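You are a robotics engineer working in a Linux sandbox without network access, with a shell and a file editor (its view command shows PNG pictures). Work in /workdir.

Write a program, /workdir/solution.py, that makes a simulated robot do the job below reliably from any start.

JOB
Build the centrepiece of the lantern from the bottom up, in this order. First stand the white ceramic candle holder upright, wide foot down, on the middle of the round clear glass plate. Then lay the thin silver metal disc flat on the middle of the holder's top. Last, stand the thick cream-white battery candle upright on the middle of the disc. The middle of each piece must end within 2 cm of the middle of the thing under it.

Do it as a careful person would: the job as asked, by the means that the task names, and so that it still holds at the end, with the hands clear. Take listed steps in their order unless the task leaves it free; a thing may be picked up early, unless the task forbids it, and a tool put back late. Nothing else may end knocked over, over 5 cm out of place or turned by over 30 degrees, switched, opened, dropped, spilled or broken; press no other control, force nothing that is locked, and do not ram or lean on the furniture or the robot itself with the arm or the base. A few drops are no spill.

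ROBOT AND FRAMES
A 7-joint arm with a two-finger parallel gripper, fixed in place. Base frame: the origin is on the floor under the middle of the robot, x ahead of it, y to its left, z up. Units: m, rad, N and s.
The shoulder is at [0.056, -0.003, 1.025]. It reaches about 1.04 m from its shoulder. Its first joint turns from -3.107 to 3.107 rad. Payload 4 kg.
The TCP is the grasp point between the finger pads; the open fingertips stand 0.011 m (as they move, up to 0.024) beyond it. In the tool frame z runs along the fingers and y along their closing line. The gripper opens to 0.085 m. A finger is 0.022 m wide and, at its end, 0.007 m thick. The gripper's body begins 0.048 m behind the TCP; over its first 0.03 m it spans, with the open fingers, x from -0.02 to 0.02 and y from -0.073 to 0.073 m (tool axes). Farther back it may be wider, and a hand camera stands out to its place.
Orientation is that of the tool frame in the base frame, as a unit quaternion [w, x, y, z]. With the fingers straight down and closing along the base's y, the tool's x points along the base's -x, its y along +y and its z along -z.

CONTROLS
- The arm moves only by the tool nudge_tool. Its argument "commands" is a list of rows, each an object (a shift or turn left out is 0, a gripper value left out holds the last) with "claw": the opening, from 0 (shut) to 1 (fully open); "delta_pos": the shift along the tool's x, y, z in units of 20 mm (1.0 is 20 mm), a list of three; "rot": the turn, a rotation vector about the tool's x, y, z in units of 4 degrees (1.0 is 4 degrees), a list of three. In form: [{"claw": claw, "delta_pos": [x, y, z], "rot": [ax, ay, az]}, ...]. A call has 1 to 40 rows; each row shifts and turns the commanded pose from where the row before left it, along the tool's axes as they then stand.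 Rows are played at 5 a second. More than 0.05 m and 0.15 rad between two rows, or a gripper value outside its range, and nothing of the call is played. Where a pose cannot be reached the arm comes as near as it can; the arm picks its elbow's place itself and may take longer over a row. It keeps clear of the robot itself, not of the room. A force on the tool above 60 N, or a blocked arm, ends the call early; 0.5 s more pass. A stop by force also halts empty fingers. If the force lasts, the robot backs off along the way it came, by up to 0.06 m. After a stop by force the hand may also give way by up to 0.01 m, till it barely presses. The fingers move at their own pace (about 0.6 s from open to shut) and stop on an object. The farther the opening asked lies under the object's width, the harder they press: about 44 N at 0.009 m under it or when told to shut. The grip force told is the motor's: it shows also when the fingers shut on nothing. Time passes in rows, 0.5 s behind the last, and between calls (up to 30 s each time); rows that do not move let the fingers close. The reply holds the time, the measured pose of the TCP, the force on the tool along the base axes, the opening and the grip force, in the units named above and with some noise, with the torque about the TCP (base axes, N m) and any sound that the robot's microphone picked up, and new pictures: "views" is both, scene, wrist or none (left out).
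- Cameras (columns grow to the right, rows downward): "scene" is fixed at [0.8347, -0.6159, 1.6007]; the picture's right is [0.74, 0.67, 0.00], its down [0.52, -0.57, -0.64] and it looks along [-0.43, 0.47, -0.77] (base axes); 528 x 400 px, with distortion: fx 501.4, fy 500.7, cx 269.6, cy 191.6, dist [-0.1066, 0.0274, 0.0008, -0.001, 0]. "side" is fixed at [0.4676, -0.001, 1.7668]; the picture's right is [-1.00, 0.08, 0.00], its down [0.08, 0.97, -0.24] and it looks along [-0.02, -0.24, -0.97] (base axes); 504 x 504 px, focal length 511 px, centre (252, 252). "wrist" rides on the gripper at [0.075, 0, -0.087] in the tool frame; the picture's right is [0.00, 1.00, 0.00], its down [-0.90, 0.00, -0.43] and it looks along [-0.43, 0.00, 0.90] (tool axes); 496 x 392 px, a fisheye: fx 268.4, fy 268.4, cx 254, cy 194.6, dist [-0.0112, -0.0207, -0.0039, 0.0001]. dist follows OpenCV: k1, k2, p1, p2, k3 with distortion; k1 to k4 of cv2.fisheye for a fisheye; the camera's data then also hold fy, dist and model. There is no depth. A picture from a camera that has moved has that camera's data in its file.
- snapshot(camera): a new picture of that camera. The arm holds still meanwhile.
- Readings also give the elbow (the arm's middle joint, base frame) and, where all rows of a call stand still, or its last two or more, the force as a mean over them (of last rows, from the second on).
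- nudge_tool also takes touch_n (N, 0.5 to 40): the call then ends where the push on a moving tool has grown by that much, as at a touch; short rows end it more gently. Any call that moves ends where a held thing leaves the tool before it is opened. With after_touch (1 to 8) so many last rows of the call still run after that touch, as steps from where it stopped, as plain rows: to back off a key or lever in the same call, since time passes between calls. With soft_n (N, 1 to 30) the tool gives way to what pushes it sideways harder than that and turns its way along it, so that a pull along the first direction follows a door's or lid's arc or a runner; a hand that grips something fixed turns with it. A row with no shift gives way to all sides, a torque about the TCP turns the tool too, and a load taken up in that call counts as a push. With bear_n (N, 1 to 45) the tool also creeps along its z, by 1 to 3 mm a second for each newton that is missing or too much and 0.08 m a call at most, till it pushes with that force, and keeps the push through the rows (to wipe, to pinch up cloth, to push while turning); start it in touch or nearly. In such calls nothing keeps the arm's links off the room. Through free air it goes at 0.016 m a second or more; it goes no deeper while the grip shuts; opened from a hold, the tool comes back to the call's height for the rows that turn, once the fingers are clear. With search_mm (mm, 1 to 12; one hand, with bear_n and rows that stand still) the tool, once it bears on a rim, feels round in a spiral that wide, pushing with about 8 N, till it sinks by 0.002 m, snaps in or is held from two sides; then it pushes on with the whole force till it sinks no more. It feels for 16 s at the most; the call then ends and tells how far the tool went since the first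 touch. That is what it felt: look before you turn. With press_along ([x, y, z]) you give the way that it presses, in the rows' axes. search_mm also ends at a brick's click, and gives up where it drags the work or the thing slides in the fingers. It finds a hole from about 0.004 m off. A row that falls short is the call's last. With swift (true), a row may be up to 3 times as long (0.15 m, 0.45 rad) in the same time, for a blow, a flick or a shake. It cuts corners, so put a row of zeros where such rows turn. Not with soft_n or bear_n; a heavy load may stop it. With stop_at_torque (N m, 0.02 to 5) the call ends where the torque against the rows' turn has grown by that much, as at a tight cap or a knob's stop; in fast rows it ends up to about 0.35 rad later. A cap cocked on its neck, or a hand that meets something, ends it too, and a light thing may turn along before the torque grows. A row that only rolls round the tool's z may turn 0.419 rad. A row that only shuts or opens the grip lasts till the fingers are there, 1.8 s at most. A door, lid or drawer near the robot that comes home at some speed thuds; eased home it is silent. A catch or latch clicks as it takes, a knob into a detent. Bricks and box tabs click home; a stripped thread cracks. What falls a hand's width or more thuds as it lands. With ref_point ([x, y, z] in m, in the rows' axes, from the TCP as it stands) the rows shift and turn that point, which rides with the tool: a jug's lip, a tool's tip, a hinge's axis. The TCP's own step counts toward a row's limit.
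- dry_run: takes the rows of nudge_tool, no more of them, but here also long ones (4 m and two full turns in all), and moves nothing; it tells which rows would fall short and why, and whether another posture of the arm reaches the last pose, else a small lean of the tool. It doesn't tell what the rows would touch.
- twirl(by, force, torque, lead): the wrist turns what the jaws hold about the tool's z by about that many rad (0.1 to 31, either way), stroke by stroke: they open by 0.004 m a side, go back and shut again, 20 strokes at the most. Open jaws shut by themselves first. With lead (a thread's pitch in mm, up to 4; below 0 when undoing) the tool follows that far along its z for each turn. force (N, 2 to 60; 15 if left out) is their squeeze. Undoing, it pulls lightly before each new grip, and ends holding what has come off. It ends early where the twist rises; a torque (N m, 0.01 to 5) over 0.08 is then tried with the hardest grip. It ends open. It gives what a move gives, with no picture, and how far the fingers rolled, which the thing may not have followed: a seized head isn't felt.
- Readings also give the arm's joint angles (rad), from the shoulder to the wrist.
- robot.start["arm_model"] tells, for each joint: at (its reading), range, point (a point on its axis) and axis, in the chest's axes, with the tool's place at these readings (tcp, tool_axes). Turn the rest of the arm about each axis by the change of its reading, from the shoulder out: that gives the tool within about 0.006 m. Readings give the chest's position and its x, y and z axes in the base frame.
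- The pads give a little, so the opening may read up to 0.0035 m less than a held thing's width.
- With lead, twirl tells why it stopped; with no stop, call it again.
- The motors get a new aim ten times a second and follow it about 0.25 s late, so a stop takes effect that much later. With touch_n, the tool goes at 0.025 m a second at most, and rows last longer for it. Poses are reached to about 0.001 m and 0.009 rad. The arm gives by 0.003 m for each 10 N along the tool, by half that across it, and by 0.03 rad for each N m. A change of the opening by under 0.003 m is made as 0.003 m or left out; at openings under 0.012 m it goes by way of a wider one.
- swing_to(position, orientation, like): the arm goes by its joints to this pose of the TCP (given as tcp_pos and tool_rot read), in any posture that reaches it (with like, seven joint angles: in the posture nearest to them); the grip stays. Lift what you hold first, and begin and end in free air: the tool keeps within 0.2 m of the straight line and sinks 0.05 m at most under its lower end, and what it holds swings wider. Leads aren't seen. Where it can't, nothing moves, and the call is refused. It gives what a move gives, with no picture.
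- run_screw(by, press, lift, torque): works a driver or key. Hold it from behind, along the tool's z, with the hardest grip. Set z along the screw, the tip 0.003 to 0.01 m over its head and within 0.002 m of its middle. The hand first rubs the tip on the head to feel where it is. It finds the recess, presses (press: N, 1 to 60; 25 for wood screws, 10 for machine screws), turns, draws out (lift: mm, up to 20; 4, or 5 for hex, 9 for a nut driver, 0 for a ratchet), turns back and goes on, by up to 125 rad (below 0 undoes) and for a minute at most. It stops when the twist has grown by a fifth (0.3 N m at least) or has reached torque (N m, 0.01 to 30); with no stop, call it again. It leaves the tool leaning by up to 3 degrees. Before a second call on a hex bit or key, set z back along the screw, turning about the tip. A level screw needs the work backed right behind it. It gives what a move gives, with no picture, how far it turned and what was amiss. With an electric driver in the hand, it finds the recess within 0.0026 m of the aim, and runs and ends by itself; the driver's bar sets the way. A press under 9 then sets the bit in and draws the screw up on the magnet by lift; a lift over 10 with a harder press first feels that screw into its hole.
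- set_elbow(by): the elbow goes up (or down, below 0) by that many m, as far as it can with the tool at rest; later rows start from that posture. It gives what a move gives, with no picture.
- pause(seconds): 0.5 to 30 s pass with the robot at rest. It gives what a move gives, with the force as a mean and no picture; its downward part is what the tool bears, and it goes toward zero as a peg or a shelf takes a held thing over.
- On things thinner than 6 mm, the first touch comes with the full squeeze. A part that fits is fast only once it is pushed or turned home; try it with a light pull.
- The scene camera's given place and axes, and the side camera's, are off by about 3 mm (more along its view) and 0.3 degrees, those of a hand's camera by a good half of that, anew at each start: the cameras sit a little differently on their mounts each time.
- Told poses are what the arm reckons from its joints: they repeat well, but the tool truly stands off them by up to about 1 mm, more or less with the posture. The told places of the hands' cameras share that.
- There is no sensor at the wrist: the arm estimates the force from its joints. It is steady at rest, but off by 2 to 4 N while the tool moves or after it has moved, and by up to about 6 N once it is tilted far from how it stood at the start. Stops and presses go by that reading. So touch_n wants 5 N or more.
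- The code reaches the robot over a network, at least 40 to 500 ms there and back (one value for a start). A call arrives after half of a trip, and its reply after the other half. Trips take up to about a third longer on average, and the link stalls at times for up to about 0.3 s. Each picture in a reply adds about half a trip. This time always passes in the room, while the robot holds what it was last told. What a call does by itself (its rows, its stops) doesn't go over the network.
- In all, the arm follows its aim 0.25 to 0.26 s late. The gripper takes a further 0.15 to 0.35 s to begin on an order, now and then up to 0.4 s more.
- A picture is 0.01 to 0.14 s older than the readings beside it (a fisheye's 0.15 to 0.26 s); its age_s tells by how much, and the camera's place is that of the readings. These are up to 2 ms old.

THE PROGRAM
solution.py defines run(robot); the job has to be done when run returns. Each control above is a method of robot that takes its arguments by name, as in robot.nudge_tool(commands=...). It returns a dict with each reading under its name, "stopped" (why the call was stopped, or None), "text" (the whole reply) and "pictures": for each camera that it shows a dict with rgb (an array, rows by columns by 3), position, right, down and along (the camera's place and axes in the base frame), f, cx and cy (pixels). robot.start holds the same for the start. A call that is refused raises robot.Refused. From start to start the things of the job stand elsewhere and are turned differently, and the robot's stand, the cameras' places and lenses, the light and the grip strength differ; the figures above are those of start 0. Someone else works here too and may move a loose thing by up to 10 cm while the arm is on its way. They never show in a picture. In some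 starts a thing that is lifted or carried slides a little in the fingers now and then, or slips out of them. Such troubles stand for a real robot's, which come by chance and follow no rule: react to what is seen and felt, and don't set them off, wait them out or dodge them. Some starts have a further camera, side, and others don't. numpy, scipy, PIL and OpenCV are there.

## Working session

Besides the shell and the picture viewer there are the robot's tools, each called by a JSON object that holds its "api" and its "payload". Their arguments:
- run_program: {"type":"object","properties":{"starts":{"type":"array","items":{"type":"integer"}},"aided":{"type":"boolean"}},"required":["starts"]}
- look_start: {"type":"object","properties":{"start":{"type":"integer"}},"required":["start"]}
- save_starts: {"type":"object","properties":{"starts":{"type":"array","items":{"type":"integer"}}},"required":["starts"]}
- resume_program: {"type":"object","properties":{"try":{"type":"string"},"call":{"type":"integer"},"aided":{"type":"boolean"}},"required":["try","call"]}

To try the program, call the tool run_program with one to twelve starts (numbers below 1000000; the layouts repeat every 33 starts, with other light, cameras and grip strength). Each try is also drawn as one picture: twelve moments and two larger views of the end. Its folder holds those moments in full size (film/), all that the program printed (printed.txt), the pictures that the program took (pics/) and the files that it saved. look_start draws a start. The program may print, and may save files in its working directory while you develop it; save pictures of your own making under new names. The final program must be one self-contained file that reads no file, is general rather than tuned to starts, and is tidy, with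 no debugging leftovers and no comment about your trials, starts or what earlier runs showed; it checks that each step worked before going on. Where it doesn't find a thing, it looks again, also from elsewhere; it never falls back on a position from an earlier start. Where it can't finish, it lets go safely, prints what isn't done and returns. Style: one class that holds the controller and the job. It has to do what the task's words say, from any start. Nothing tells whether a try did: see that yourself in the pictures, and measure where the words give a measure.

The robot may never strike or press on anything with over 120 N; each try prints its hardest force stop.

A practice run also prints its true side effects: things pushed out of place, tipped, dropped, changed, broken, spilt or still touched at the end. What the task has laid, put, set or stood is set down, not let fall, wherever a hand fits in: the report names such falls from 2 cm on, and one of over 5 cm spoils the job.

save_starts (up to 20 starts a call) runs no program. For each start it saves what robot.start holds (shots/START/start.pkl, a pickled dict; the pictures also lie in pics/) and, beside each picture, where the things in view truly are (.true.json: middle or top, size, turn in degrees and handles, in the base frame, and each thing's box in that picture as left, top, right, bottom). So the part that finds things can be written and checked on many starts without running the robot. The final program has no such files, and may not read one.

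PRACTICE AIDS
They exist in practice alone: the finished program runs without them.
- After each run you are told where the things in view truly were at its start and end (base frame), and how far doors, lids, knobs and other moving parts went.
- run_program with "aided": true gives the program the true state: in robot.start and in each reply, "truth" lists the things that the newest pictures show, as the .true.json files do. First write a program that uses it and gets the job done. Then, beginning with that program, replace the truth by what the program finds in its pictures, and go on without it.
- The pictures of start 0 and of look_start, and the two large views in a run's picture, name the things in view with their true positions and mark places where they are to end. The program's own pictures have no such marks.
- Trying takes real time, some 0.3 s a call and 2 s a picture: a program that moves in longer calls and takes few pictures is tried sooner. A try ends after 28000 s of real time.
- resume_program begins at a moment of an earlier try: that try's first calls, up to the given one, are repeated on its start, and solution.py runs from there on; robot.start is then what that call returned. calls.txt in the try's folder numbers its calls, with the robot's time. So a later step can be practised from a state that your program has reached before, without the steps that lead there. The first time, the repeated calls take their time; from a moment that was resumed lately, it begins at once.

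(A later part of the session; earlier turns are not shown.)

```bash
cd /workdir; sed -n 330,860p core.py
```

```text
        inside, around = (place + radii[:, None, None] * CIRCLE[::6] for radii in (
            np.linspace(0.75 if kind == 'plate' else 0.4, 0.92, 6) * radius, radius + margins))
        (inside, burnt_inside), (around, burnt_around) = (
            (self.sample(picture, points), self.sample(picture, points, 'burnt') > 0) for points in (inside, around))
        seen = np.isfinite(inside[..., 0])
        if seen.sum() < 150:
            return 0.0
        brightness = np.median(inside[seen][:, 0])
        lit = around[..., 0] > brightness - 0.6
        if lit.sum() < 40 or brightness < 4.3:
            return 0.0
        doubt = max(burnt_inside[seen].mean(), burnt_around[lit].mean())
        inside, around = inside[seen & ~burnt_inside], around[lit & ~burnt_around]
        if min(len(inside), len(around)) < 30:
            return 0.8
        brighter, *tint = np.median(inside, axis=0) - np.median(around, axis=0)
        misfit = (self.apart(tint, TINT[kind]) / TINT_SPREAD[kind] / (1 + 0.7 * doubt)) ** 4
        return 1 / (1 + misfit + (max(0, abs(brighter) - 0.15) / 0.2) ** 2)

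    def candidates(self, picture, kind, near, reach):
        """[(score, place)] by circles and colour together, best first."""
        found = [(score * self.colour_match(picture, kind, place), place)
                 for score, place in self.matches(picture, kind, near, reach)]
        return sorted(found, key=lambda candidate: -candidate[0])

    def labelled(self, picture, place):
        """Whether the middle of a top shows the dark bars of the holder's label."""
        middle, top = (self.sample(picture, place + radii[:, None, None] * CIRCLE[::6])[..., 0]
                       for radii in (np.linspace(0.002, 0.016, 8), np.linspace(0.02, 0.04, 4)))
        return np.mean(middle < np.nanmedian(top) - 0.13) > 0.1

    def in_line(self, picture, place, other):
        """Whether the line of sight to a place passes through a tall piece whose top is at `other`."""
        eye = picture['position']
        return any(self.apart(eye + (place - eye) * (z - eye[2]) / (place - eye)[2], other) < 0.03
                   for z in np.linspace(TABLE, other[2], 6))

    def locate(self, picture, kind, near, reach, others=()):
        """The piece's place in a close picture, or None. `others` are places of pieces not to be taken for it."""
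        found = [(score * (1 - 1.5 * self.apart(place, near)), place)
                 for score, place in self.candidates(picture, kind, near, reach)
                 if score > LEAST_SCORE[kind] and (kind != 'holder' or self.labelled(picture, place))
                 and not any(self.in_line(picture, place, other) for other in others)]
        return max(found, key=lambda candidate: candidate[0], default=(0, None))[1]

    def shape(self, kind):
        return 'lying' if kind == 'candle' and self.places[kind][2] < TABLE + 0.05 else kind

    def confirm(self, kind, reach):
        """Looks whether the piece is still where it was last seen, and returns its place."""
        for score, place in self.matches(self.look(), self.shape(kind), self.places[kind], reach + 0.006)[:1]:
            across = abs((place - self.places[kind]) @ self.axes(self.pose())[:, 1])
            if score > 0.3 and across <= reach and self.apart(place, self.places[kind]) <= reach + 0.003:
                return place
        raise RuntimeError(f'the {kind} is not where it was')

    @staticmethod
    def clutter_layer(picture):
        """1 where a picture from above shows anything but bare table: edges, and dark or strongly coloured patches."""
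        tones = cv2.GaussianBlur(picture['tones'], (0, 0), 0.7)
        lit = tones[..., 0] > np.percentile(tones[..., 0], 90) - 0.5
        brighter, yellower, _ = cv2.split(tones - np.median(tones[lit], axis=0))
        slope = np.linalg.norm(np.gradient(tones * [1, 1.5, 1.5], axis=(0, 1)), axis=(0, 3))
        marked = np.uint8((slope > max(0.016, 3 * np.median(slope[lit]))) | (brighter < -0.9) | (yellower > 0.15))
        marked = cv2.morphologyEx(marked, cv2.MORPH_CLOSE, cv2.getStructuringElement(cv2.MORPH_ELLIPSE, (15, 15)))
        _, labels, blobs, _ = cv2.connectedComponentsWithStats(marked)
        return np.float32(marked * (blobs[:, cv2.CC_STAT_AREA] > 150)[labels])

    def clutter(self, points, own, plate_counts=True):
        """The share of these points that no view of this attempt shows as bare table, the piece `own` aside."""
        points = points.reshape(1, -1, 3) * [1, 1, 0] + TABLE * UP
        taken = np.min([np.nan_to_num(self.sample(view, points, 'clutter'), nan=1) for view in self.table_views], axis=0)
        from_own, from_plate = (np.linalg.norm((points - self.places[kind])[..., :2], axis=2) for kind in (own, 'plate'))
        return np.mean(np.where(from_plate < 0.108, plate_counts, taken * (from_own > 0.049)))

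    def upside_down(self, picture, disc):
        """Whether the disc shows its plain underside instead of the step around its dished middle."""
        brightness = self.sample(picture, disc + np.linspace(0.018, 0.034, 17)[:, None, None] * CIRCLE[::3])[..., 0]
        slopes = np.nanmedian(np.abs(np.diff(brightness, axis=0)), axis=1)
        return slopes[9:].max() < 2 * (np.median(slopes[:8]) + 0.001)

    def flame_direction(self, picture, place):
        """Which way the lying candle's top points: along its outline, to the end where the flame stands out."""
        votes = []
        for direction in ANGLES[:180:3]:
            for score, middle in self.matches(picture, 'lying', place, 0.01, [direction])[:1]:
                for end in (direction, direction + np.pi):
                    strips = [[middle + ahead * self.level(end) + aside * self.level(end + DOWN) for aside in (-0.014, 0, 0.014)]
                              for ahead in np.linspace(0.047, 0.056, 6)]
                    left, flame, right = np.mean(self.sample(picture, np.array(strips)), axis=0)
                    votes.append((score, np.nan_to_num((flame - left) @ (flame - right)), end))
        best = max(score for score, _, _ in votes)
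        end = max((vote for vote in votes if vote[0] > 0.75 * best), key=lambda vote: vote[1])[2]
        return max(vote for vote in votes if np.cos(vote[2] - end) > 0.9)[2]

    # ---------------------------------------------------------------- searching

    def look_over(self, place, height=0.37):
        """A picture from that height over the table, as nearly from straight above the place as the arm reaches."""
        heading, poses = self.bearing(place), []
        for slant in np.radians([0, 8, -8, 16, -16, 24, -24, 32, 40]):
            eye = self.at_height(place, TABLE + height) - (TABLE + height - place[2]) * np.tan(slant) * self.level(heading)
            poses.append(self.shifted(self.hand(eye, heading, CAMERA_DIP - slant), -CAMERA))
        self.travel(min(poses, key=self.reach_cost))
        picture = self.look()
        self.table_views.append(dict(picture, clutter=self.clutter_layer(picture)))
        return picture

    def sightings(self, shapes, pictures):
        """The likeliest places of a piece on the table, by the votes of several pictures."""
        lists, places = [], []
        for picture in pictures:
            for shape in shapes:
                depth = (TABLE + HEIGHT[shape] - picture['position'][2]) / picture['along'][2]
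                lists.append(self.candidates(picture, shape, picture['position'] + depth * picture['along'], 0.7 * depth + 0.1))
        votes = [(sum(max([0] + [score for score, spot in found if self.apart(place, spot) < 0.025]) for found in lists), place)
                 for _, place in sum(lists, [])]
        for vote, place in sorted(votes, key=lambda entry: -entry[0]):
            if vote > 0.25 and 0.28 < self.apart(place, self.shoulder) < 1 and all(self.apart(place, p) > 0.08 for p in places):
                places.append(place)
        return places[:3]

    def guesses(self, kind, shapes):
        """Places to try: the last known one, then what the latest pictures, new ones and a sweep of the hand show."""
        if kind in self.places:
            yield self.at_height(self.places[kind], TABLE + HEIGHT[kind])
        else:
            yield from self.sightings(shapes, self.pictures.values())[:2]
        yield from self.sightings(shapes, [self.look(camera) for camera in self.pictures])
        last_bearing = self.bearing(self.places['plate']) if 'plate' in self.places else self.first_bearing / 4
        for bearing in np.linspace(last_bearing, self.first_bearing, 3):
            for distance in (0.7, 0.5):
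                spot = self.at_height(self.shoulder + distance * self.level(bearing), TABLE)
                yield from self.sightings(shapes, [self.look_over(spot, 0.45)])

    def find(self, kind, height=0.37):
        """The place of a piece that is on the table or the plate, measured from above it."""
        others = [place for place, _, _ in self.obstacles(kind) if kind in ('disc', 'candle')]
        shapes = (kind, 'lying') if kind == 'candle' and self.tries[kind] > 1 else (kind,)
        for place in self.guesses(kind, shapes):
            for _ in range(4):
                picture = self.look_over(place, height)
                found = (self.locate(picture, shape, self.at_height(place, TABLE + HEIGHT[shape]), 0.2, others) for shape in shapes)
                seen = next((spot for spot in found if spot is not None), None)
                if seen is None:
                    break
                if self.apart(seen, place) < 0.025:
                    self.places[kind] = seen
                    return seen
                place = seen
        raise LookupError(f'the {kind} is nowhere to be seen')

    # ---------------------------------------------------------------- planning

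    def obstacles(self, own):
        """The tall pieces other than `own`, as (place, radius, height of the top)."""
        return [(self.places[kind], RINGS[kind][0], self.places[kind][2] + extra)
                for kind, extra in (('holder', 0.004), ('candle', FLAME)) if kind != own and kind in self.places]

    def reach_cost(self, pose):
        wrist = self.wrist(pose)
        span = np.linalg.norm(wrist)
        beyond = span > 0.72 or span < 0.27 or np.hypot(wrist[0], wrist[1]) < 0.24
        return 10 * max(0, 0.36 - span, span - 0.66) + 100 * beyond

    def way_cost(self, way, own, carried=False):
        """Grows as the way strains the arm or brings the hand, or the piece it carries, near a tall piece."""
        gap, strain = 1.0, 0.0
        for a, b in zip(way, way[1:]):
            for pose in np.linspace(a, b, int(np.linalg.norm((b - a) * [1, 1, 1, 0.2, 0.2, 0.2]) / 0.03) + 2):
                strain = max(strain, self.reach_cost(pose))
                balls = pose[:3] + HAND_BALLS[:, :3] @ self.axes(pose).T
                for place, radius, top in self.obstacles(own):
                    beside = np.linalg.norm((balls - place)[:, :2], axis=1) - radius
                    over = balls[:, 2] - top
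                    gap = min(gap, np.min(np.where(over > 0, np.hypot(np.maximum(beside, 0), over), beside) - HAND_BALLS[:, 3]))
                    if carried and pose[2] - GRIP_HEIGHT[own] < top + 0.005:
                        gap = min(gap, self.apart(pose, place) - radius - RINGS[own][0])
        return strain + 40 * max(0, 0.04 - gap) + 100 * (gap < 0.008)

    def approach(self, kind, grip):
        entry = self.shifted(grip, ENTRY[kind])
        return [self.at_height(entry, max(entry[2] + 0.05, TRAVEL)), entry, grip]

    def grips(self, kind, place, most):
        """[(cost, pose)] for holding a piece whose top is at the place, turned by up to `most` degrees; best first."""
        liked = (0, 0.5, -0.5)[(self.tries[kind] - 1) % 3]
        foot, options = place[2] - HEIGHT[kind], []
        for turn in np.radians(np.arange(-most, most + 1, 10)):
            heading = self.bearing(place) + turn
            point = self.at_height(place - SHORT[kind] * self.level(heading), foot + GRIP_HEIGHT[kind])
            grip = self.hand(point, heading, GRIP_DIP[kind])
            cost = self.way_cost(self.approach(kind, grip), kind) + 0.3 * abs(turn - liked)
            if kind != 'holder' and foot < TABLE + 0.02:
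                ahead, left = self.level(grip[3]), self.level(grip[3] + DOWN)
                prints = [place + x * ahead + side * y * left for x in np.linspace(-0.045, 0.015, 7)
                          for y in (0.05, 0.058, 0.066) for side in (-1, 1)]
                cost += (15 if kind == 'disc' else 1) * self.clutter(np.array(prints), kind)
            options.append((cost, grip))
        return sorted(options, key=lambda option: option[0])

    def routes(self, start, end):
        """The straight way between two poses, and ways that bow out to either side."""
        along = end - start
        aside = self.hand(np.cross(UP, along[:3])) / (self.apart(start, end) + 1e-9)
        return [[start, end]] + [[start, start + share * along + bow * aside, end]
                                 for share in (0.15, 0.6) for bow in (-0.14, -0.07, -0.03, 0.03, 0.07, 0.14)]

    def length(self, way):
        return sum(np.linalg.norm((b - a)[:3]) for a, b in zip(way, way[1:]))

    def track_cost(self, way, own='disc', plate_counts=True):
        """How much clutter a piece passes over along a way."""
        track = np.concatenate([np.linspace(a[:3], b[:3], int(self.apart(a, b) / 0.015) + 2) for a, b in zip(way, way[1:])])
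        under = np.concatenate([0.02 * CIRCLE[::60], 0.042 * CIRCLE[::30]])
        return 0.015 * len(track) * self.clutter(track[:, None] + under, own, plate_counts)

    def spot_cost(self, spot, own='disc', most_for_reach=np.inf):
        """How hard it would be to pick a piece up from this spot."""
        grip = self.hand(self.at_height(spot, TABLE + GRIP_HEIGHT['disc']), self.bearing(spot), DOWN)
        around = np.concatenate([radius * CIRCLE[::15] for radius in (0.015, 0.035, 0.055, 0.07)])
        crowding = sum(max(0, 0.15 - self.apart(spot, self.places[kind])) for kind in ('plate', 'holder', 'candle') if kind != own)
        return min(most_for_reach, self.reach_cost(grip)) + 8 * self.clutter(spot[:3] + around, own) + 30 * crowding

    def crossings(self):
        """[(cost, spot)] from which to lift the disc onto the holder; the table should be free under all of that way."""
        options = []
        for ray in CIRCLE[::6]:
            under = self.places['holder'] + 0.13 * ray + np.concatenate([radius * CIRCLE[::10] for radius in (0.03, 0.045, 0.06, 0.075)])
            cost = 40 * self.clutter(under, 'disc', plate_counts=False)
            options += [(cost + self.spot_cost(spot), spot) for spot in self.places['holder'] + np.outer((0.15, 0.17, 0.2), ray)]
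        return options

    def way_to_low_hand(self, kind, start, height, dip):
        """A way for a lifted piece to a free spot, ending with the hand upright over it, and the hand laid low there."""
< truncated lines 236-252 >
... options.append((costs[best] + cost + more, way + [upright], low))
        return self.cheapest(options, f'turn the {kind}')

    @staticmethod
    def cheapest(options, what):
        cost, *choice = min(options, key=lambda option: option[0])
        if cost >= 100:
            raise RuntimeError(f'there is no clear way to {what}')
        return choice

    # ---------------------------------------------------------------- the job

    def corrected(self, kind, grip):
        """The grip, shifted to where a new look shows the piece."""
        shift = self.confirm(kind, 0.012) - self.places[kind]
        self.places[kind] = self.places[kind] + shift
        return grip + self.hand(shift)

    def reach_for(self, kind, grip):
        """Brings the open hand to the entry of a grip, looking on the way; returns the grip as these looks have it."""
        above, entry, _ = self.approach(kind, grip)
        self.travel(above, bent_down=kind != 'holder')
        self.move(entry + 0.045 * RISE, steps=0.025)
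        if kind == 'holder':  # seen too flatly from here to measure it
            self.confirm(kind, SLACK[kind])
        else:
            grip = self.corrected(kind, grip)
        self.creep(self.shifted(grip, ENTRY[kind]))
        self.confirm(kind, SLACK[kind])
        return grip

    def stand_holder(self, holder):
        """Takes the holder by its stem from the side, and carries it low over the table to the plate."""
        goals = self.grips('holder', self.places['plate'] + HEIGHT['holder'] * UP, 60)[:2]
        options = []
        for grip_cost, grip in self.grips('holder', holder, 110)[:5]:
            for goal_cost, goal in goals:
                low, high = 0.05 * RISE, 0.13 * RISE
                for way in self.routes(grip + low, goal + low) + [[grip + high, goal + high, goal + low]]:
                    cost = self.way_cost([grip] + way, 'holder', carried=True) + 3 * self.length([grip] + way)
                    options.append((cost + grip_cost + goal_cost + 0.2 * abs(grip[3] - goal[3]), grip, way, goal))
        grip, way, goal = self.cheapest(options, 'carry the holder')
        self.move(self.shifted(self.reach_for('holder', grip), (0, 0, -0.01)), steps=0.012)
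        self.move(self.corrected('holder', grip), steps=0.006)
        self.take('holder')
        self.move(*way, steps=[0.012] + [0.022] * (len(way) - 1))
        self.put('holder', goal, early=0.02)
        self.places['holder'] = self.places['plate'] + HEIGHT['holder'] * UP

    def lay_disc(self, disc):
        """Takes the disc by its rim from above, carries it low to beside the plate and lifts it onto the holder."""
        holder = self.places['holder']
        cost, grip = self.grips('disc', disc, 150)[0]
        self.misses += 1
        if cost > 3 + self.drags or self.misses > 3 or self.apart(disc, self.places['plate']) < 0.135:
            self.drag_disc(disc)
            return
        heading = self.bearing(holder) + np.clip(grip[3] - self.bearing(holder), -2.4, 2.4)
        goal = self.hand(holder + GRIP_HEIGHT['disc'] * UP, heading, DOWN)
        lifted, over = grip + 0.038 * RISE, goal + 0.014 * RISE
        options = []
        for spot_cost, spot in sorted(self.crossings(), key=lambda entry: entry[0] + 2 * self.apart(entry[1], disc))[:6]:
            spot = self.hand(self.at_height(spot, lifted[2]), heading, DOWN)
            onward = [self.at_height(spot, over[2]), over]
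            for way, extra in [(way, 0) for way in self.routes(lifted, spot)] + [([lifted, self.at_height(lifted, over[2])], 3)]:
                cost = self.way_cost(way + onward[:1], 'disc', carried=True) + spot_cost + extra
                options.append((cost + 3 * self.length(way + onward) + 15 * self.track_cost(way + [spot]), way + onward))
        way, = self.cheapest(options, 'carry the disc')

        # The rim is barely narrower than the open hand: land beside it and slide on, so that the fingers centre it.
        grip = self.reach_for('disc', grip)
        fell_over = 'disc' in self.unsettled and self.upside_down(self.pictures['wrist'], self.places['disc'])
        self.touch_down(self.at_height(self.shifted(grip, ENTRY['disc']), grip[2]), early=0.0028)
        grip[2] = self.pose()[2]
        self.move(grip + 0.0007 * RISE, grip - 0.002 * RISE, steps=0.005)
        ahead = (self.confirm('disc', 0.009) - self.pose()[:3]) @ self.level(grip[3])
        self.take('disc')
        self.misses = self.drags = 0
        if fell_over and self.turnings < 6:
            self.turn_disc_over()
            return
        aside = self.hand(-ahead * self.level(heading))
        self.move(*way[:-1], over + aside, steps=[0.013] + [0.048] * (len(way) - 1))
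        self.put('disc', goal + aside, early=0.006)
        del self.places['disc']

    def turn_disc_over(self):
        """Stands the held disc on its edge and draws it past the upright, so that it lies down on its other face."""
        self.turnings += 1
        taken = self.pose()
        way, low = self.way_to_low_hand('disc', taken + 0.038 * RISE, 0.042, LOW_DIP)
        self.move(*way, steps=[0.013] + [0.04] * (len(way) - 1))
        self.places['disc'] = self.at_height(low[:3], TABLE + HEIGHT['disc'])
        self.touch_down(self.at_height(way[-1], taken[2]), early=0.012)

        # The table holds the disc back while the fingertips roll on its rim, which adds to the turn of the hand.
        pinch = self.shifted(self.pose(), (0, 0, 0.008))
        roll = [self.shifted(pinch + self.hand((0.002 + 0.0115 * np.sin(tilt)) * UP, dip=tilt), (0, 0, -0.008))
                for tilt in np.radians(np.linspace(6, 28, 5))]
        self.move(*roll, self.at_height(roll[-1], TABLE + 0.06), self.at_height(low, TABLE + 0.06), low, steps=0.013)
        self.touch_down(low, early=0.012)
        self.carried = None
        self.grip(WIDTH['disc'] - 0.002)
        self.move(self.pose() - 0.004 * RISE, self.pose() - self.hand(0.03 * self.level(low[3]) + 0.007 * UP), steps=0.004)
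        self.places['disc'] = self.places['disc'] - 0.04 * self.level(low[3])

    def drag_disc(self, disc):
        """Draws the disc with the fingertips to a spot where it can be gripped."""
        keep_off = [(self.places['plate'], 0.145)] + [(place, 0.095) for place, _, _ in self.obstacles('disc')]
        spots = []
        for spot in (disc + length * ray for length in (0.025, 0.045, 0.07, 0.1, 0.14) for ray in CIRCLE[::15]):
            squeeze = max(min(least, self.apart(disc, place)) - self.apart(point, place)
                          for place, least in keep_off for point in np.linspace(disc, spot, 8))
            cost = self.spot_cost(spot, most_for_reach=3) + 200 * self.track_cost([disc, spot], plate_counts=False)
            spots.append((cost + 300 * max(0, squeeze) + 4 * self.apart(disc, spot), spot))
        spots = [(cost + min(6, self.grips('disc', spot, 150)[0][0]), spot)
                 for cost, spot in sorted(spots, key=lambda entry: entry[0])[:24]]
        options = []
        for cost, spot in sorted(spots, key=lambda entry: entry[0])[:4]:
            lead = (0.016, 0.0, 0.016, -0.012)[self.drags % 4] * (spot - disc) / self.apart(spot, disc)
            for dip in np.radians([100, 90, 70, 55, 42]):
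                for turn in np.radians(np.arange(-150, 151, 25) * np.sin(dip) ** 2):
                    way = [self.shifted(self.hand(place + lead, self.bearing(disc) + turn, dip), (0, 0, -NARROW_TIPS))
                           + 0.011 * abs(np.cos(dip)) * RISE for place in (disc, spot)]
                    way.insert(0, self.at_height(way[0], TRAVEL))
                    options.append((cost + self.way_cost(way, 'disc') + 0.2 * abs(turn) + 0.5 * abs(DOWN - dip), spot, *way))
        spot, above, press, end = self.cheapest(options, 'drag the disc')
        self.travel(above)
        self.move(press + 0.06 * RISE)
        self.confirm('disc', 0.015)
        self.grip(NARROW)
        self.move(press + 0.03 * RISE, steps=0.015)
        self.touch_down(press, early=0.03)
        self.move(end, steps=0.008, bear_n=8, press_along=(self.axes(press).T @ -UP).tolist())
        self.move(end + 0.03 * RISE, steps=0.012)
        self.places['disc'], self.misses, self.drags = spot, 0, self.drags + 1

    def centre_disc(self):
        """Pushes a disc that overhangs the holder's top to its middle, stopping short of the holder's rim."""
        disc, holder = self.places['disc'], self.places['holder']
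        out = (disc - holder) * [1, 1, 0] / self.apart(disc, holder)
        turn = (np.arctan2(out[1], out[0]) - self.bearing(holder) + DOWN) % np.pi - DOWN
        start, end = (self.hand(point + (NARROW_TIPS - 0.005) * UP, self.bearing(holder) + turn, DOWN)
                      for point in (self.at_height(disc + 0.064 * out, holder[2]), holder + 0.0565 * out))
        self.grip(NARROW)
        self.travel(self.at_height(start, TRAVEL))
        self.move(start + 0.02 * RISE, start, end, end + self.hand(0.01 * out), steps=(0.035, 0.007, 0.003, 0.005))

    def candle_in_hand(self):
        """Looks at the held candle; returns how far its axis is off the TCP, in the tool frame."""
        picture, tcp = self.look(), self.pose()[:3]
        rims = [(found[0], slide, found[1]) for slide in np.arange(0, 0.04, 0.003) for found in self.matches(
            picture, 'candle', tcp + (HEIGHT['candle'] - GRIP_HEIGHT['candle'] - slide) * UP, 0.015)[:1]]
        least = max([0.3] + [0.8 * score for score, _, _ in rims])
        slide, rim = next(((slide, rim) for score, slide, rim in rims if score > least), (np.inf, None))
        if slide > 0.013:
            raise RuntimeError('the candle does not sit well in the fingers')
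        return self.axes(self.pose()).T @ ((rim - tcp) * [1, 1, 0])

    def raise_candle(self, candle):
        """Takes the lying candle from above, flame ahead, and lays the hand low at a free spot, which stands it up."""
        direction = self.flame_direction(self.look_over(candle, 0.25), candle)
        turn = (direction - self.bearing(candle) + np.pi) % (2 * np.pi) - np.pi
        heading, options = self.bearing(candle) + np.clip(turn, -2.95, 2.95), []
        for dip in np.radians([105, 95, 85, 75, 65]):
            for lean in np.radians(np.arange(-24, 25, 8)):
                grip = self.hand(candle + 0.01 * self.level(direction), heading, dip, lean)
                grip = self.shifted(grip, (0, 0, -0.003 - 0.008 * abs(np.cos(dip))))
                options.append((self.way_cost(self.approach('candle', grip), 'candle') + abs(lean) + 2 * (1.9 - dip), grip))
        grip, = self.cheapest(options, 'grip the lying candle')

        # A flat grip leaves too little turn to stand the candle up: it only brings it nearer, for a steeper grip.
        shape, dip, height = ('candle', LOW_DIP, 0.048) if grip[4] > 1.4 else ('lying', grip[4], grip[2] - TABLE)
        way, low = self.way_to_low_hand('candle', grip + 0.05 * RISE, height, dip)
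        self.creep(self.reach_for('candle', grip))
        self.take('candle')
        self.move(*way, self.at_height(low, way[-1][2]), low + 0.015 * RISE, steps=0.02)
        self.put('candle', low, early=0.03)
        self.places['candle'] = self.at_height(low[:3], TABLE + HEIGHT[shape])

    def stand_candle(self, candle):
        """Takes the candle well above its switch, checks the grip, lifts it over the disc and lowers it until it bears."""
        if self.shape('candle') == 'lying':
            self.raise_candle(candle)
            return
        goal_cost, goal = self.grips('candle', self.places['disc'] + HEIGHT['candle'] * UP, 0)[0]
        options = []
        for cost, grip in self.grips('candle', candle, 60):
            way = [self.at_height(grip, goal[2] + 0.048), goal + 0.048 * RISE]
            options.append((cost + goal_cost + self.way_cost(way, 'candle'), grip, way))
        grip, way = self.cheapest(options, 'carry the candle')
        self.creep(self.reach_for('candle', grip))
        self.confirm('candle', 0.007)
        self.take('candle')
        self.move(self.pose() + 0.03 * RISE, steps=0.008)
        goal = self.shifted(goal, -self.candle_in_hand())
        self.move(way[0], self.at_height(goal, way[0][2]), steps=0.045)
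        self.put('candle', goal, early=0.05)

    def inspect(self):
        """Looks at the stack from above; returns the lowest piece that is not in place, and its place if it is on top."""
        self.table_views = []
        plate = self.find('plate', 0.42)
        picture = self.pictures['wrist']
        tops = np.cumsum([HEIGHT[kind] for kind in UNDER])
        seen = {kind: self.locate(picture, kind, plate + top * UP, 0.09) for kind, top in zip(UNDER, tops)}
        if seen['candle'] is not None and 'disc' in self.places:
            seen['disc'] = self.places['disc']  # hidden under the candle
        if seen['disc'] is not None and 'holder' in self.places:
            rim = self.matches(picture, 'holder', self.places['holder'], 0.006)
            if seen['candle'] is not None or (rim and rim[0][0] > 0.25):
                seen['holder'] = self.places['holder']  # its rim would be confused with that of the disc
        self.places.update({kind: place for kind, place in seen.items() if place is not None})
        for kind, under in UNDER.items():
            fell = kind != 'disc' and kind in self.unsettled
            if seen[kind] is None or fell or self.apart(seen[kind], self.places[under]) > TOLERANCE:
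                return kind, seen[kind]
        return None, None

    def build(self):
        """Works on the lowest piece that is not in place until a look shows the whole stack; returns what is left."""
        kind = 'holder'
        for _ in range(sum(TRIES.values())):
            try:
                kind, place = self.inspect()
                if kind is None:
                    return []
                if self.tries[kind] == TRIES[kind]:
                    break
                self.tries[kind] += 1
                if kind == 'holder':
                    self.find('candle')
                    self.stand_holder(self.find('holder') if place is None else place)
                elif kind == 'candle':
                    self.stand_candle(self.find('candle') if place is None else place)
                elif place is None:
                    self.find('candle')
                    self.lay_disc(self.find('disc'))
                else:
                    self.centre_disc()
            except (RuntimeError, self.robot.Refused) as trouble:
                print(f'Trouble with the {kind}: {trouble}')
            except LookupError as trouble:
                print(f'Giving up: {trouble}')
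                break
            finally:
                self.let_go()
        return list(UNDER)[list(UNDER).index(kind):]


def run(robot):
    left = Centrepiece(robot).build()
    for kind in left:
        print(f'Not done: the {kind} is not on the middle of the {UNDER[kind]}.')
    if not left:
        print('The centrepiece is built.')
```

```bash
cd /workdir; sed -n 560,586p core.py; cat dev.py; cat h_drop.py; cat h_cdrop.py; cat lg.sh; cat sh.py; cat ins.py
```

```text
            options += [(cost + self.spot_cost(spot), spot) for spot in self.places['holder'] + np.outer((0.15, 0.17, 0.2), ray)]
        return options

    def way_to_low_hand(self, kind, start, height, dip):
        """A way for a lifted piece to a free spot, ending with the hand upright over it, and the hand laid low there."""
        spots = [self.at_height(self.shoulder + distance * self.level(self.bearing(start) + angle), start[2])
                 for distance in (0.48, 0.54, 0.6, 0.66) for angle in np.arange(-0.7, 0.71, 0.1)]
        costs = [self.spot_cost(spot, kind) + 3 * self.length([start[:3], spot, self.places['plate']]) for spot in spots]
        options = []
        for best in np.argsort(costs)[:6]:
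            spot, bearing = spots[best], self.bearing(spots[best])
            arrival = self.hand(spot, start[3] + bearing - self.bearing(start), DOWN)
            high = [start, self.at_height(start, TABLE + 0.15), self.at_height(arrival, TABLE + 0.15), arrival]
            cost, way = min(((self.way_cost(way, kind, carried=True) + 3 * self.length(way) + 15 * self.track_cost(way, kind), way)
                             for way in self.routes(start, arrival) + [high]), key=lambda option: option[0])
            for heading in bearing + np.radians([-110, -90, -70, -50, 50, 70, 90, 110]):  # aside, to spare the wrist
                upright, low = self.hand(spot, heading, DOWN), self.hand(self.at_height(spot, TABLE + height), heading, dip)
                under = [spot + x * self.level(heading) + y * self.level(heading + DOWN)
                         for x in np.linspace(-0.24, 0.04, 15) for y in np.linspace(-0.07, 0.07, 9)]
                more = self.way_cost([arrival, upright, low, self.shifted(low, (0, 0, -0.09))], kind, carried=True)
                more += 8 * self.clutter(np.array(under), kind) + 0.2 * abs(heading - arrival[3])
                options.append((costs[best] + cost + more, way + [upright], low))
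        return self.cheapest(options, f'turn the {kind}')

    @staticmethod
    def cheapest(options, what):
        cost, *choice = min(options, key=lambda option: option[0])


# ======================= development wrapper (not part of the final program)
import pickle, builtins, time, traceback
LOG = open('log.txt', 'w')
NAMES = {'holder': 'candle holder', 'disc': 'metal disc', 'candle': 'battery candle', 'plate': 'round glass plate'}
np.set_printoptions(precision=4, suppress=True, linewidth=200)
def log(*a):
    builtins.print(*a, file=LOG, flush=True)
def print(*a):
    log('##', *a); builtins.print(str(a[0])[:90])


class Dev(Centrepiece):
    def __init__(self, robot):
        self.truth = {}; self.shots = []
        super().__init__(robot)
        self.note(robot.start)
        if NO_SIDE: self.pictures.pop('side', None)

    def note(self, rep):
        for t in rep.get('truth') or []:
            for k, n in NAMES.items():
                if t['name'] == n and ('centre' in t or k == 'plate'):
                    t = dict(t); t['pos'] = np.array(t.get('centre') or t['top'])
                    self.truth[k] = t

    def tr(self, k):
        t = self.truth.get(k)
        return (t['pos'], t.get('tilt')) if t else ''

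    def err(self, k, p):
        k = 'candle' if k == 'lying' else k
        return np.round((p[:2] - self.truth[k]['pos'][:2]) * 1000, 1) if k in self.truth and p is not None else ''

    def look(self, camera='wrist'):
        rep = self.robot.snapshot(camera=camera); self.note(rep)
        tag = '/'.join(f.name for f in traceback.extract_stack()[-4:-1])
        self.shots.append(dict(tag=tag, cam=camera, pic=rep['pictures'][camera], pose=self.pose(), truth=dict(self.truth), places=dict(self.places)))
        log(f' look #{len(self.shots) - 1}', camera, tag)
        self.pictures[camera] = self.developed(rep['pictures'][camera])
        return self.pictures[camera]

    def play(self, rows, **o):
        s = super().play(rows, **o); r = self.state
        log('  play', len(rows), list(o), self.pose(), 'F', r['force'], 'w', r['width'], r['finger_force'], 'q', np.round(r['joint angles'], 1), 't', r['clock'], (s or '')[:70],
            [l[:60] for l in r['text'].split('\n') if 'sound' in l or 'hear' in l] or '')
        return s

    def swing(self, pose, bent_down):
        log('  swing', pose, np.round(self.posture(pose, bent_down), 1)); super().swing(pose, bent_down); log('   ->', self.state['joint angles'])

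    def locate(self, picture, kind, near, reach, others=()):
        f = self.candidates(picture, kind, near, reach)
        p = super().locate(picture, kind, near, reach, others)
        log('   locate', kind, 'z%.3f' % near[2], [round(float(s), 2) for s, _ in f[:2]], p, self.err(kind, p))
        return p

    def confirm(self, kind, reach):
        try:
            return super().confirm(kind, reach)
        finally:
            f = self.matches(self.pictures['wrist'], self.shape(kind), self.places[kind], reach + 0.004)
            log('   confirm', kind, f and (round(float(f[0][0]), 2), np.round((f[0][1] - self.places[kind])[:2] * 1000, 1), self.err(kind, f[0][1])), self.tr(kind))

    def cheapest(self, options, what):
        best = min(options, key=lambda o: o[0]); log('  plan', what, round(best[0], 2), str([np.round(b, 3) for b in best[1:]]).replace('\n', '').replace('array', '').replace(' ', ''))
        return super().cheapest(options, what)

    def grips(self, kind, place, most):
        g = super().grips(kind, place, most)
        if traceback.extract_stack()[-2].name in ('lay_disc', 'stand_candle', 'stand_holder'): log('  grips', kind, [(round(float(c), 1), round(float(p[3] - self.bearing(place)), 1)) for c, p in g[:3]])
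        return g

    def touch_down(self, goal, early):
        try:
            super().touch_down(goal, early)
        finally:
            log('   touch above %.1f' % ((self.pose()[2] - goal[2]) * 1000), goal)

    def inspect(self):
        r = super().inspect(); log('INSPECT', r, self.tries, [self.tr(k) for k in NAMES]); return r

    def candle_in_hand(self):
        r = super().candle_in_hand(); log('   in hand', r * 1000, self.tr('candle')); return r

    def turn_disc_over(self):
        print('turn over'); super().turn_disc_over()

    def raise_candle(self, c):
        print('raise'); super().raise_candle(c)

    def flame_direction(self, p, c):
        r = super().flame_direction(p, c); log('   flame', round(np.degrees(r)), self.truth.get('candle')); return r

    def drag_disc(self, disc):
        print('drag'); super().drag_disc(disc)

    def centre_disc(self):
        print('centre'); super().centre_disc()

NO_SIDE = False
JOB = Dev
#HOOK


def run(robot):
    job = JOB(robot)
    try:
        left = job.build()
        print(f'left {left} t {job.state["clock"]:.0f}')
    finally:
        pickle.dump(job.shots, open('shots.pkl', 'wb'))
TRIES['disc'] = 40
class Exp(Dev):
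    drops = [0.055, 0.085, 0.07, 0.1]
    def move(self, *way, **o):
        if self.carried and self.carried[0] == 'disc' and len(way) > 2 and way[-1][2] > .88 and self.drops:
            d = self.drops.pop(0); h = self.places['holder']
            out = (way[-2] - way[-1]) * [1, 1, 0, 0, 0, 0]; out /= np.linalg.norm(out)
            super().move(*way[:-1], way[-1] + d * out, **o)
            self.grip(OPEN); print(f'DROP {d}'); self.turnings = 0
            raise RuntimeError('dropped')
        return super().move(*way, **o)
    def stand_candle(self, c):
        raise LookupError('end of test')
JOB = Exp
TRIES['candle'] = 14
class Exp(Dev):
    drops = [0.1, 0.45, 0.25, 0.0]
    def move(self, *way, **o):
        if self.carried and self.carried[0] == 'candle' and len(way) == 2 and way[-1][2] > .95 and self.drops:
            d = self.drops.pop(0)
            end = way[0] + d * (way[1] - way[0])
            rows = self.rows([way[0], way[1]], 0.045)
            up = len(self.rows([way[0]], 0.045))
            k = up + int(round(d * (len(rows) - up))) - 2
            for r in rows[k:]: r['claw'] = 1.0
            self.opening = OPEN
            self.play(rows); print(f'DROP {d}'); self.carried = None
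            raise RuntimeError('dropped')
        return super().move(*way, **o)
JOB = Exp
#!/bin/bash
# lg.sh rundir [from-pattern] [n]: compact log
sed -e 's/array//g; s/  */ /g; s/ q \[[^]]*\]//; s/stopped in row/row/; s/the force on the tool changed by as.*/TOUCH/' /workdir/runs/$1/log.txt | if [ -n "$2" ]; then grep -m1 -A${3:-40} -e "$2"; else cat; fi | cut -c1-210
import pickle,sys,cv2,numpy as np
ims=[]
for a in sys.argv[1:]:
    d,ids=a.split(':'); sh=pickle.load(open(f'runs/{d}/shots.pkl','rb'))
    for i in ids.split(','):
        im=cv2.resize(sh[int(i)]['pic']['rgb'][:,:,::-1],(372,294),interpolation=cv2.INTER_AREA)
        cv2.putText(im,f"{d.split('start')[1]} #{i}",(5,18),0,0.6,(0,0,255),2); ims.append(im)
n=min(4,len(ims))
while len(ims)%n: ims.append(ims[0]*0)
cv2.imwrite('v/a.png',np.vstack([np.hstack(ims[k:k+n]) for k in range(0,len(ims),n)]))
import sys,re
for d in sys.argv[1:]:
    print('==',d); last=''
    for l in open(f'runs/{d}/log.txt'):
        if ' look #' in l: last=l.split()[1]
        if l.startswith('INSPECT'):
            nums=re.findall(r'\(array\(\[([^\]]*)\]\), (\d+)\)',l)
            if len(nums)==4:
                P=[[float(x) for x in a.split(',')] for a,t in nums]
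                print('\n'+last,' | '.join('%s %+.0f %+.0f z%.0f t%s'%(k,(p[0]-P[3][0])*1e3,(p[1]-P[3][1])*1e3,(p[2]-.76)*1e3,t) for k,p,(a,t) in zip('HDC',P,nums)),end=' ')
        elif l.startswith('##'): print('>',l[3:].replace('Trouble with the ','').replace('stopped in row','row').strip()[:48],end=' ')
    print()
```

```bash
cd /workdir; ls runs | tail -12; ./lg.sh runs/030_start27 | tail -60
```

```text
027_start21
027_start23
027_start30
028_start206
029_start201
029_start204
029_start210
029_start22
030_start201
030_start205
030_start210
030_start27sed: can't read /workdir/runs/runs/030_start27/log.txt: No such file or directory
```

```bash
cd /workdir; python ins.py runs/030_start27 2>/dev/null || python ins.py 030_start27; ./lg.sh 030_start27 "look #27" 45; python sh.py 030_start27:26,27,28,29,30,31,32,33
```

```text
== runs/030_start27
== 030_start27

#0 H -323 -55 z58 t0 | D -467 -130 z2 t0 | C -131 -192 z51 t0 
#6 H +4 -3 z62 t0 | D -467 -130 z2 t0 | C -131 -192 z51 t0 > DROP 0.055 > disc: dropped 
#12 H +5 -2 z62 t0 | D -122 -77 z2 t180 | C -131 -192 z51 t0 > turn over 
#22 H +5 -2 z62 t0 | D -249 +9 z2 t0 | C -131 -192 z51 t0 > DROP 0.085 > disc: dropped 
#28 H +5 -2 z62 t0 | D -52 -34 z24 t26 | C -131 -192 z51 t0 > Giving up: the disc is nowhere to be seen > left ['disc', 'candle'] t 212 
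 look #27 wrist lay_disc/confirm/confirm
 confirm disc (0.86, ([-0.8, 2.4]), ([-0.1, 1.8])) (([ 0.261, -0.473, 0.762]), 0)
 play 1 [] [ 0.2621 -0.4753 0.7722 -0.9989 1.5708 -0. ] F [-0.2, 1.2, 7.8] w 0.0825 12.6 t 161.6 
 play 11 [] [ 0.4435 -0.5274 0.8995 -0.9971 1.577 -0.0011] F [0.3, -0.2, -0.8] w 0.0825 12.5 t 164.4 
 play 1 [] [ 0.444 -0.5273 0.9003 -0.9944 1.5762 0.0016] F [0.4, -1.3, -0.4] w 0.0851 0.0 t 165.7 ['heard: thud']
## DROP 0.085
## Trouble with the disc: dropped
 play 1 [] [ 0.444 -0.5273 0.9002 -0.9944 1.5762 0.0016] F [0.3, -1.2, -0.3] w 0.0851 0.1 t 166.6 
 play 6 [] [ 0.4435 -0.5277 1.0091 -0.9944 1.5762 0.0016] F [0.3, -0.4, -0.7] w 0.0851 0.0 t 168.4 
 play 5 [] [ 0.4897 -0.4591 1.0688 -0.8245 1.136 -0.0035] F [0.5, -0.1, -0.9] w 0.0851 0.0 t 170.8 
 look #28 wrist inspect/find/look_over
 locate plate z0.764 [0.59, 0.4] [ 0.5103 -0.478 0.764 ] [0.3 4. ]
 locate holder z0.879 [0.71, 0.22] [ 0.5165 -0.4829 0.879 ] [1.5 1.1]
 locate disc z0.882 [0.1, 0.06] None 
 locate candle z0.962 [0.14, 0.12] None 
INSPECT ('disc', None) {'holder': 1, 'disc': 3, 'candle': 0} [(([ 0.515, -0.484, 0.822]), 0), (([ 0.458, -0.516, 0.784]), 26), (([ 0.379, -0.674, 0.811]), 0), (([ 0.51 , -0.482, 0.762]), 0)]
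 play 7 [] [ 0.3675 -0.6485 1.0197 -1.1218 1.1331 0.001 ] F [1.2, -1.1, 0.5] w 0.0851 0.0 t 174.1 
 look #29 wrist build/find/look_over
 locate candle z0.840 [0.76, 0.19] [ 0.3787 -0.6742 0.84 ] [-0.3 -0.2]
 play 7 [] [ 0.249 -0.4443 1.0199 -1.169 1.1379 0.0036] F [-0.3, -0.8, -0.1] w 0.0851 0.1 t 177.3 
 look #30 wrist build/find/look_over
 locate disc z0.763 [0.22, 0.0] None 
 look #31 scene build/find/guesses
 look #32 wrist build/find/guesses
 look #33 side build/find/guesses
 play 6 [] [ 0.4498 -0.4946 1.0187 -0.9101 1.1327 -0.0011] F [0.6, 1.0, 0.0] w 0.0851 0.0 t 180.8 
 look #34 wrist build/find/look_over
 locate disc z0.763 [0.4, 0.0] None 
 play 4 [] [ 0.5185 -0.4862 1.0999 -0.8129 1.1339 -0.0007] F [1.2, -0.6, -0.4] w 0.0851 0.1 t 182.7 
 look #35 wrist find/guesses/look_over
 play 6 [] [ 0.3811 -0.342 1.0995 -0.8129 1.1339 -0.0007] F [1.8, -0.3, -1.0] w 0.0851 0.1 t 185.6 
 look #36 wrist find/guesses/look_over
 play 8 [] [ 0.3494 -0.6026 1.1003 -1.1214 1.1384 -0.0023] F [-0.3, -1.0, -0.5] w 0.0851 0.1 t 188.9 
 look #37 wrist find/guesses/look_over
 play 5 [] [ 0.4444 -0.4872 1.018 -0.9072 1.1307 0.0038] F [1.3, 0.3, 0.2] w 0.0851 0.1 t 191.7 
 look #38 wrist build/find/look_over
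 locate disc z0.763 [0.39, 0.0] None 
 play 9 [] [ 0.3567 -0.7616 1.018 -1.1966 0.8574 -0.006 ] F [0.8, -1.1, -0.9] w 0.0851 0.1 t 195.3 
 look #39 wrist build/find/look_over
 locate disc z0.763 [0.19, 0.15] None 
 play 11 [] [ 0.2626 -0.4218 1.0976 -1.1222 1.125 -0.0008] F [1.9, -0.7, -1.1] w 0.0851 0.0 t 198.4 
 look #40 wrist find/guesses/look_over
 play 7 [] [ 0.4469 -0.4942 1.0186 -0.9136 1.1418 -0.0002] F [1.7, -0.8, -1.1] w 0.0851 0.1 t 201.5 
 look #41 wrist build/find/look_over
 locate disc z0.763 [0.39, 0.01] None 
 play 10 [] [ 0.1528 -0.6639 1.0984 -1.4243 1.1429 0.0073] F [0.0, -2.3, -0.3] w 0.0851 0.0 t 204.5 
```

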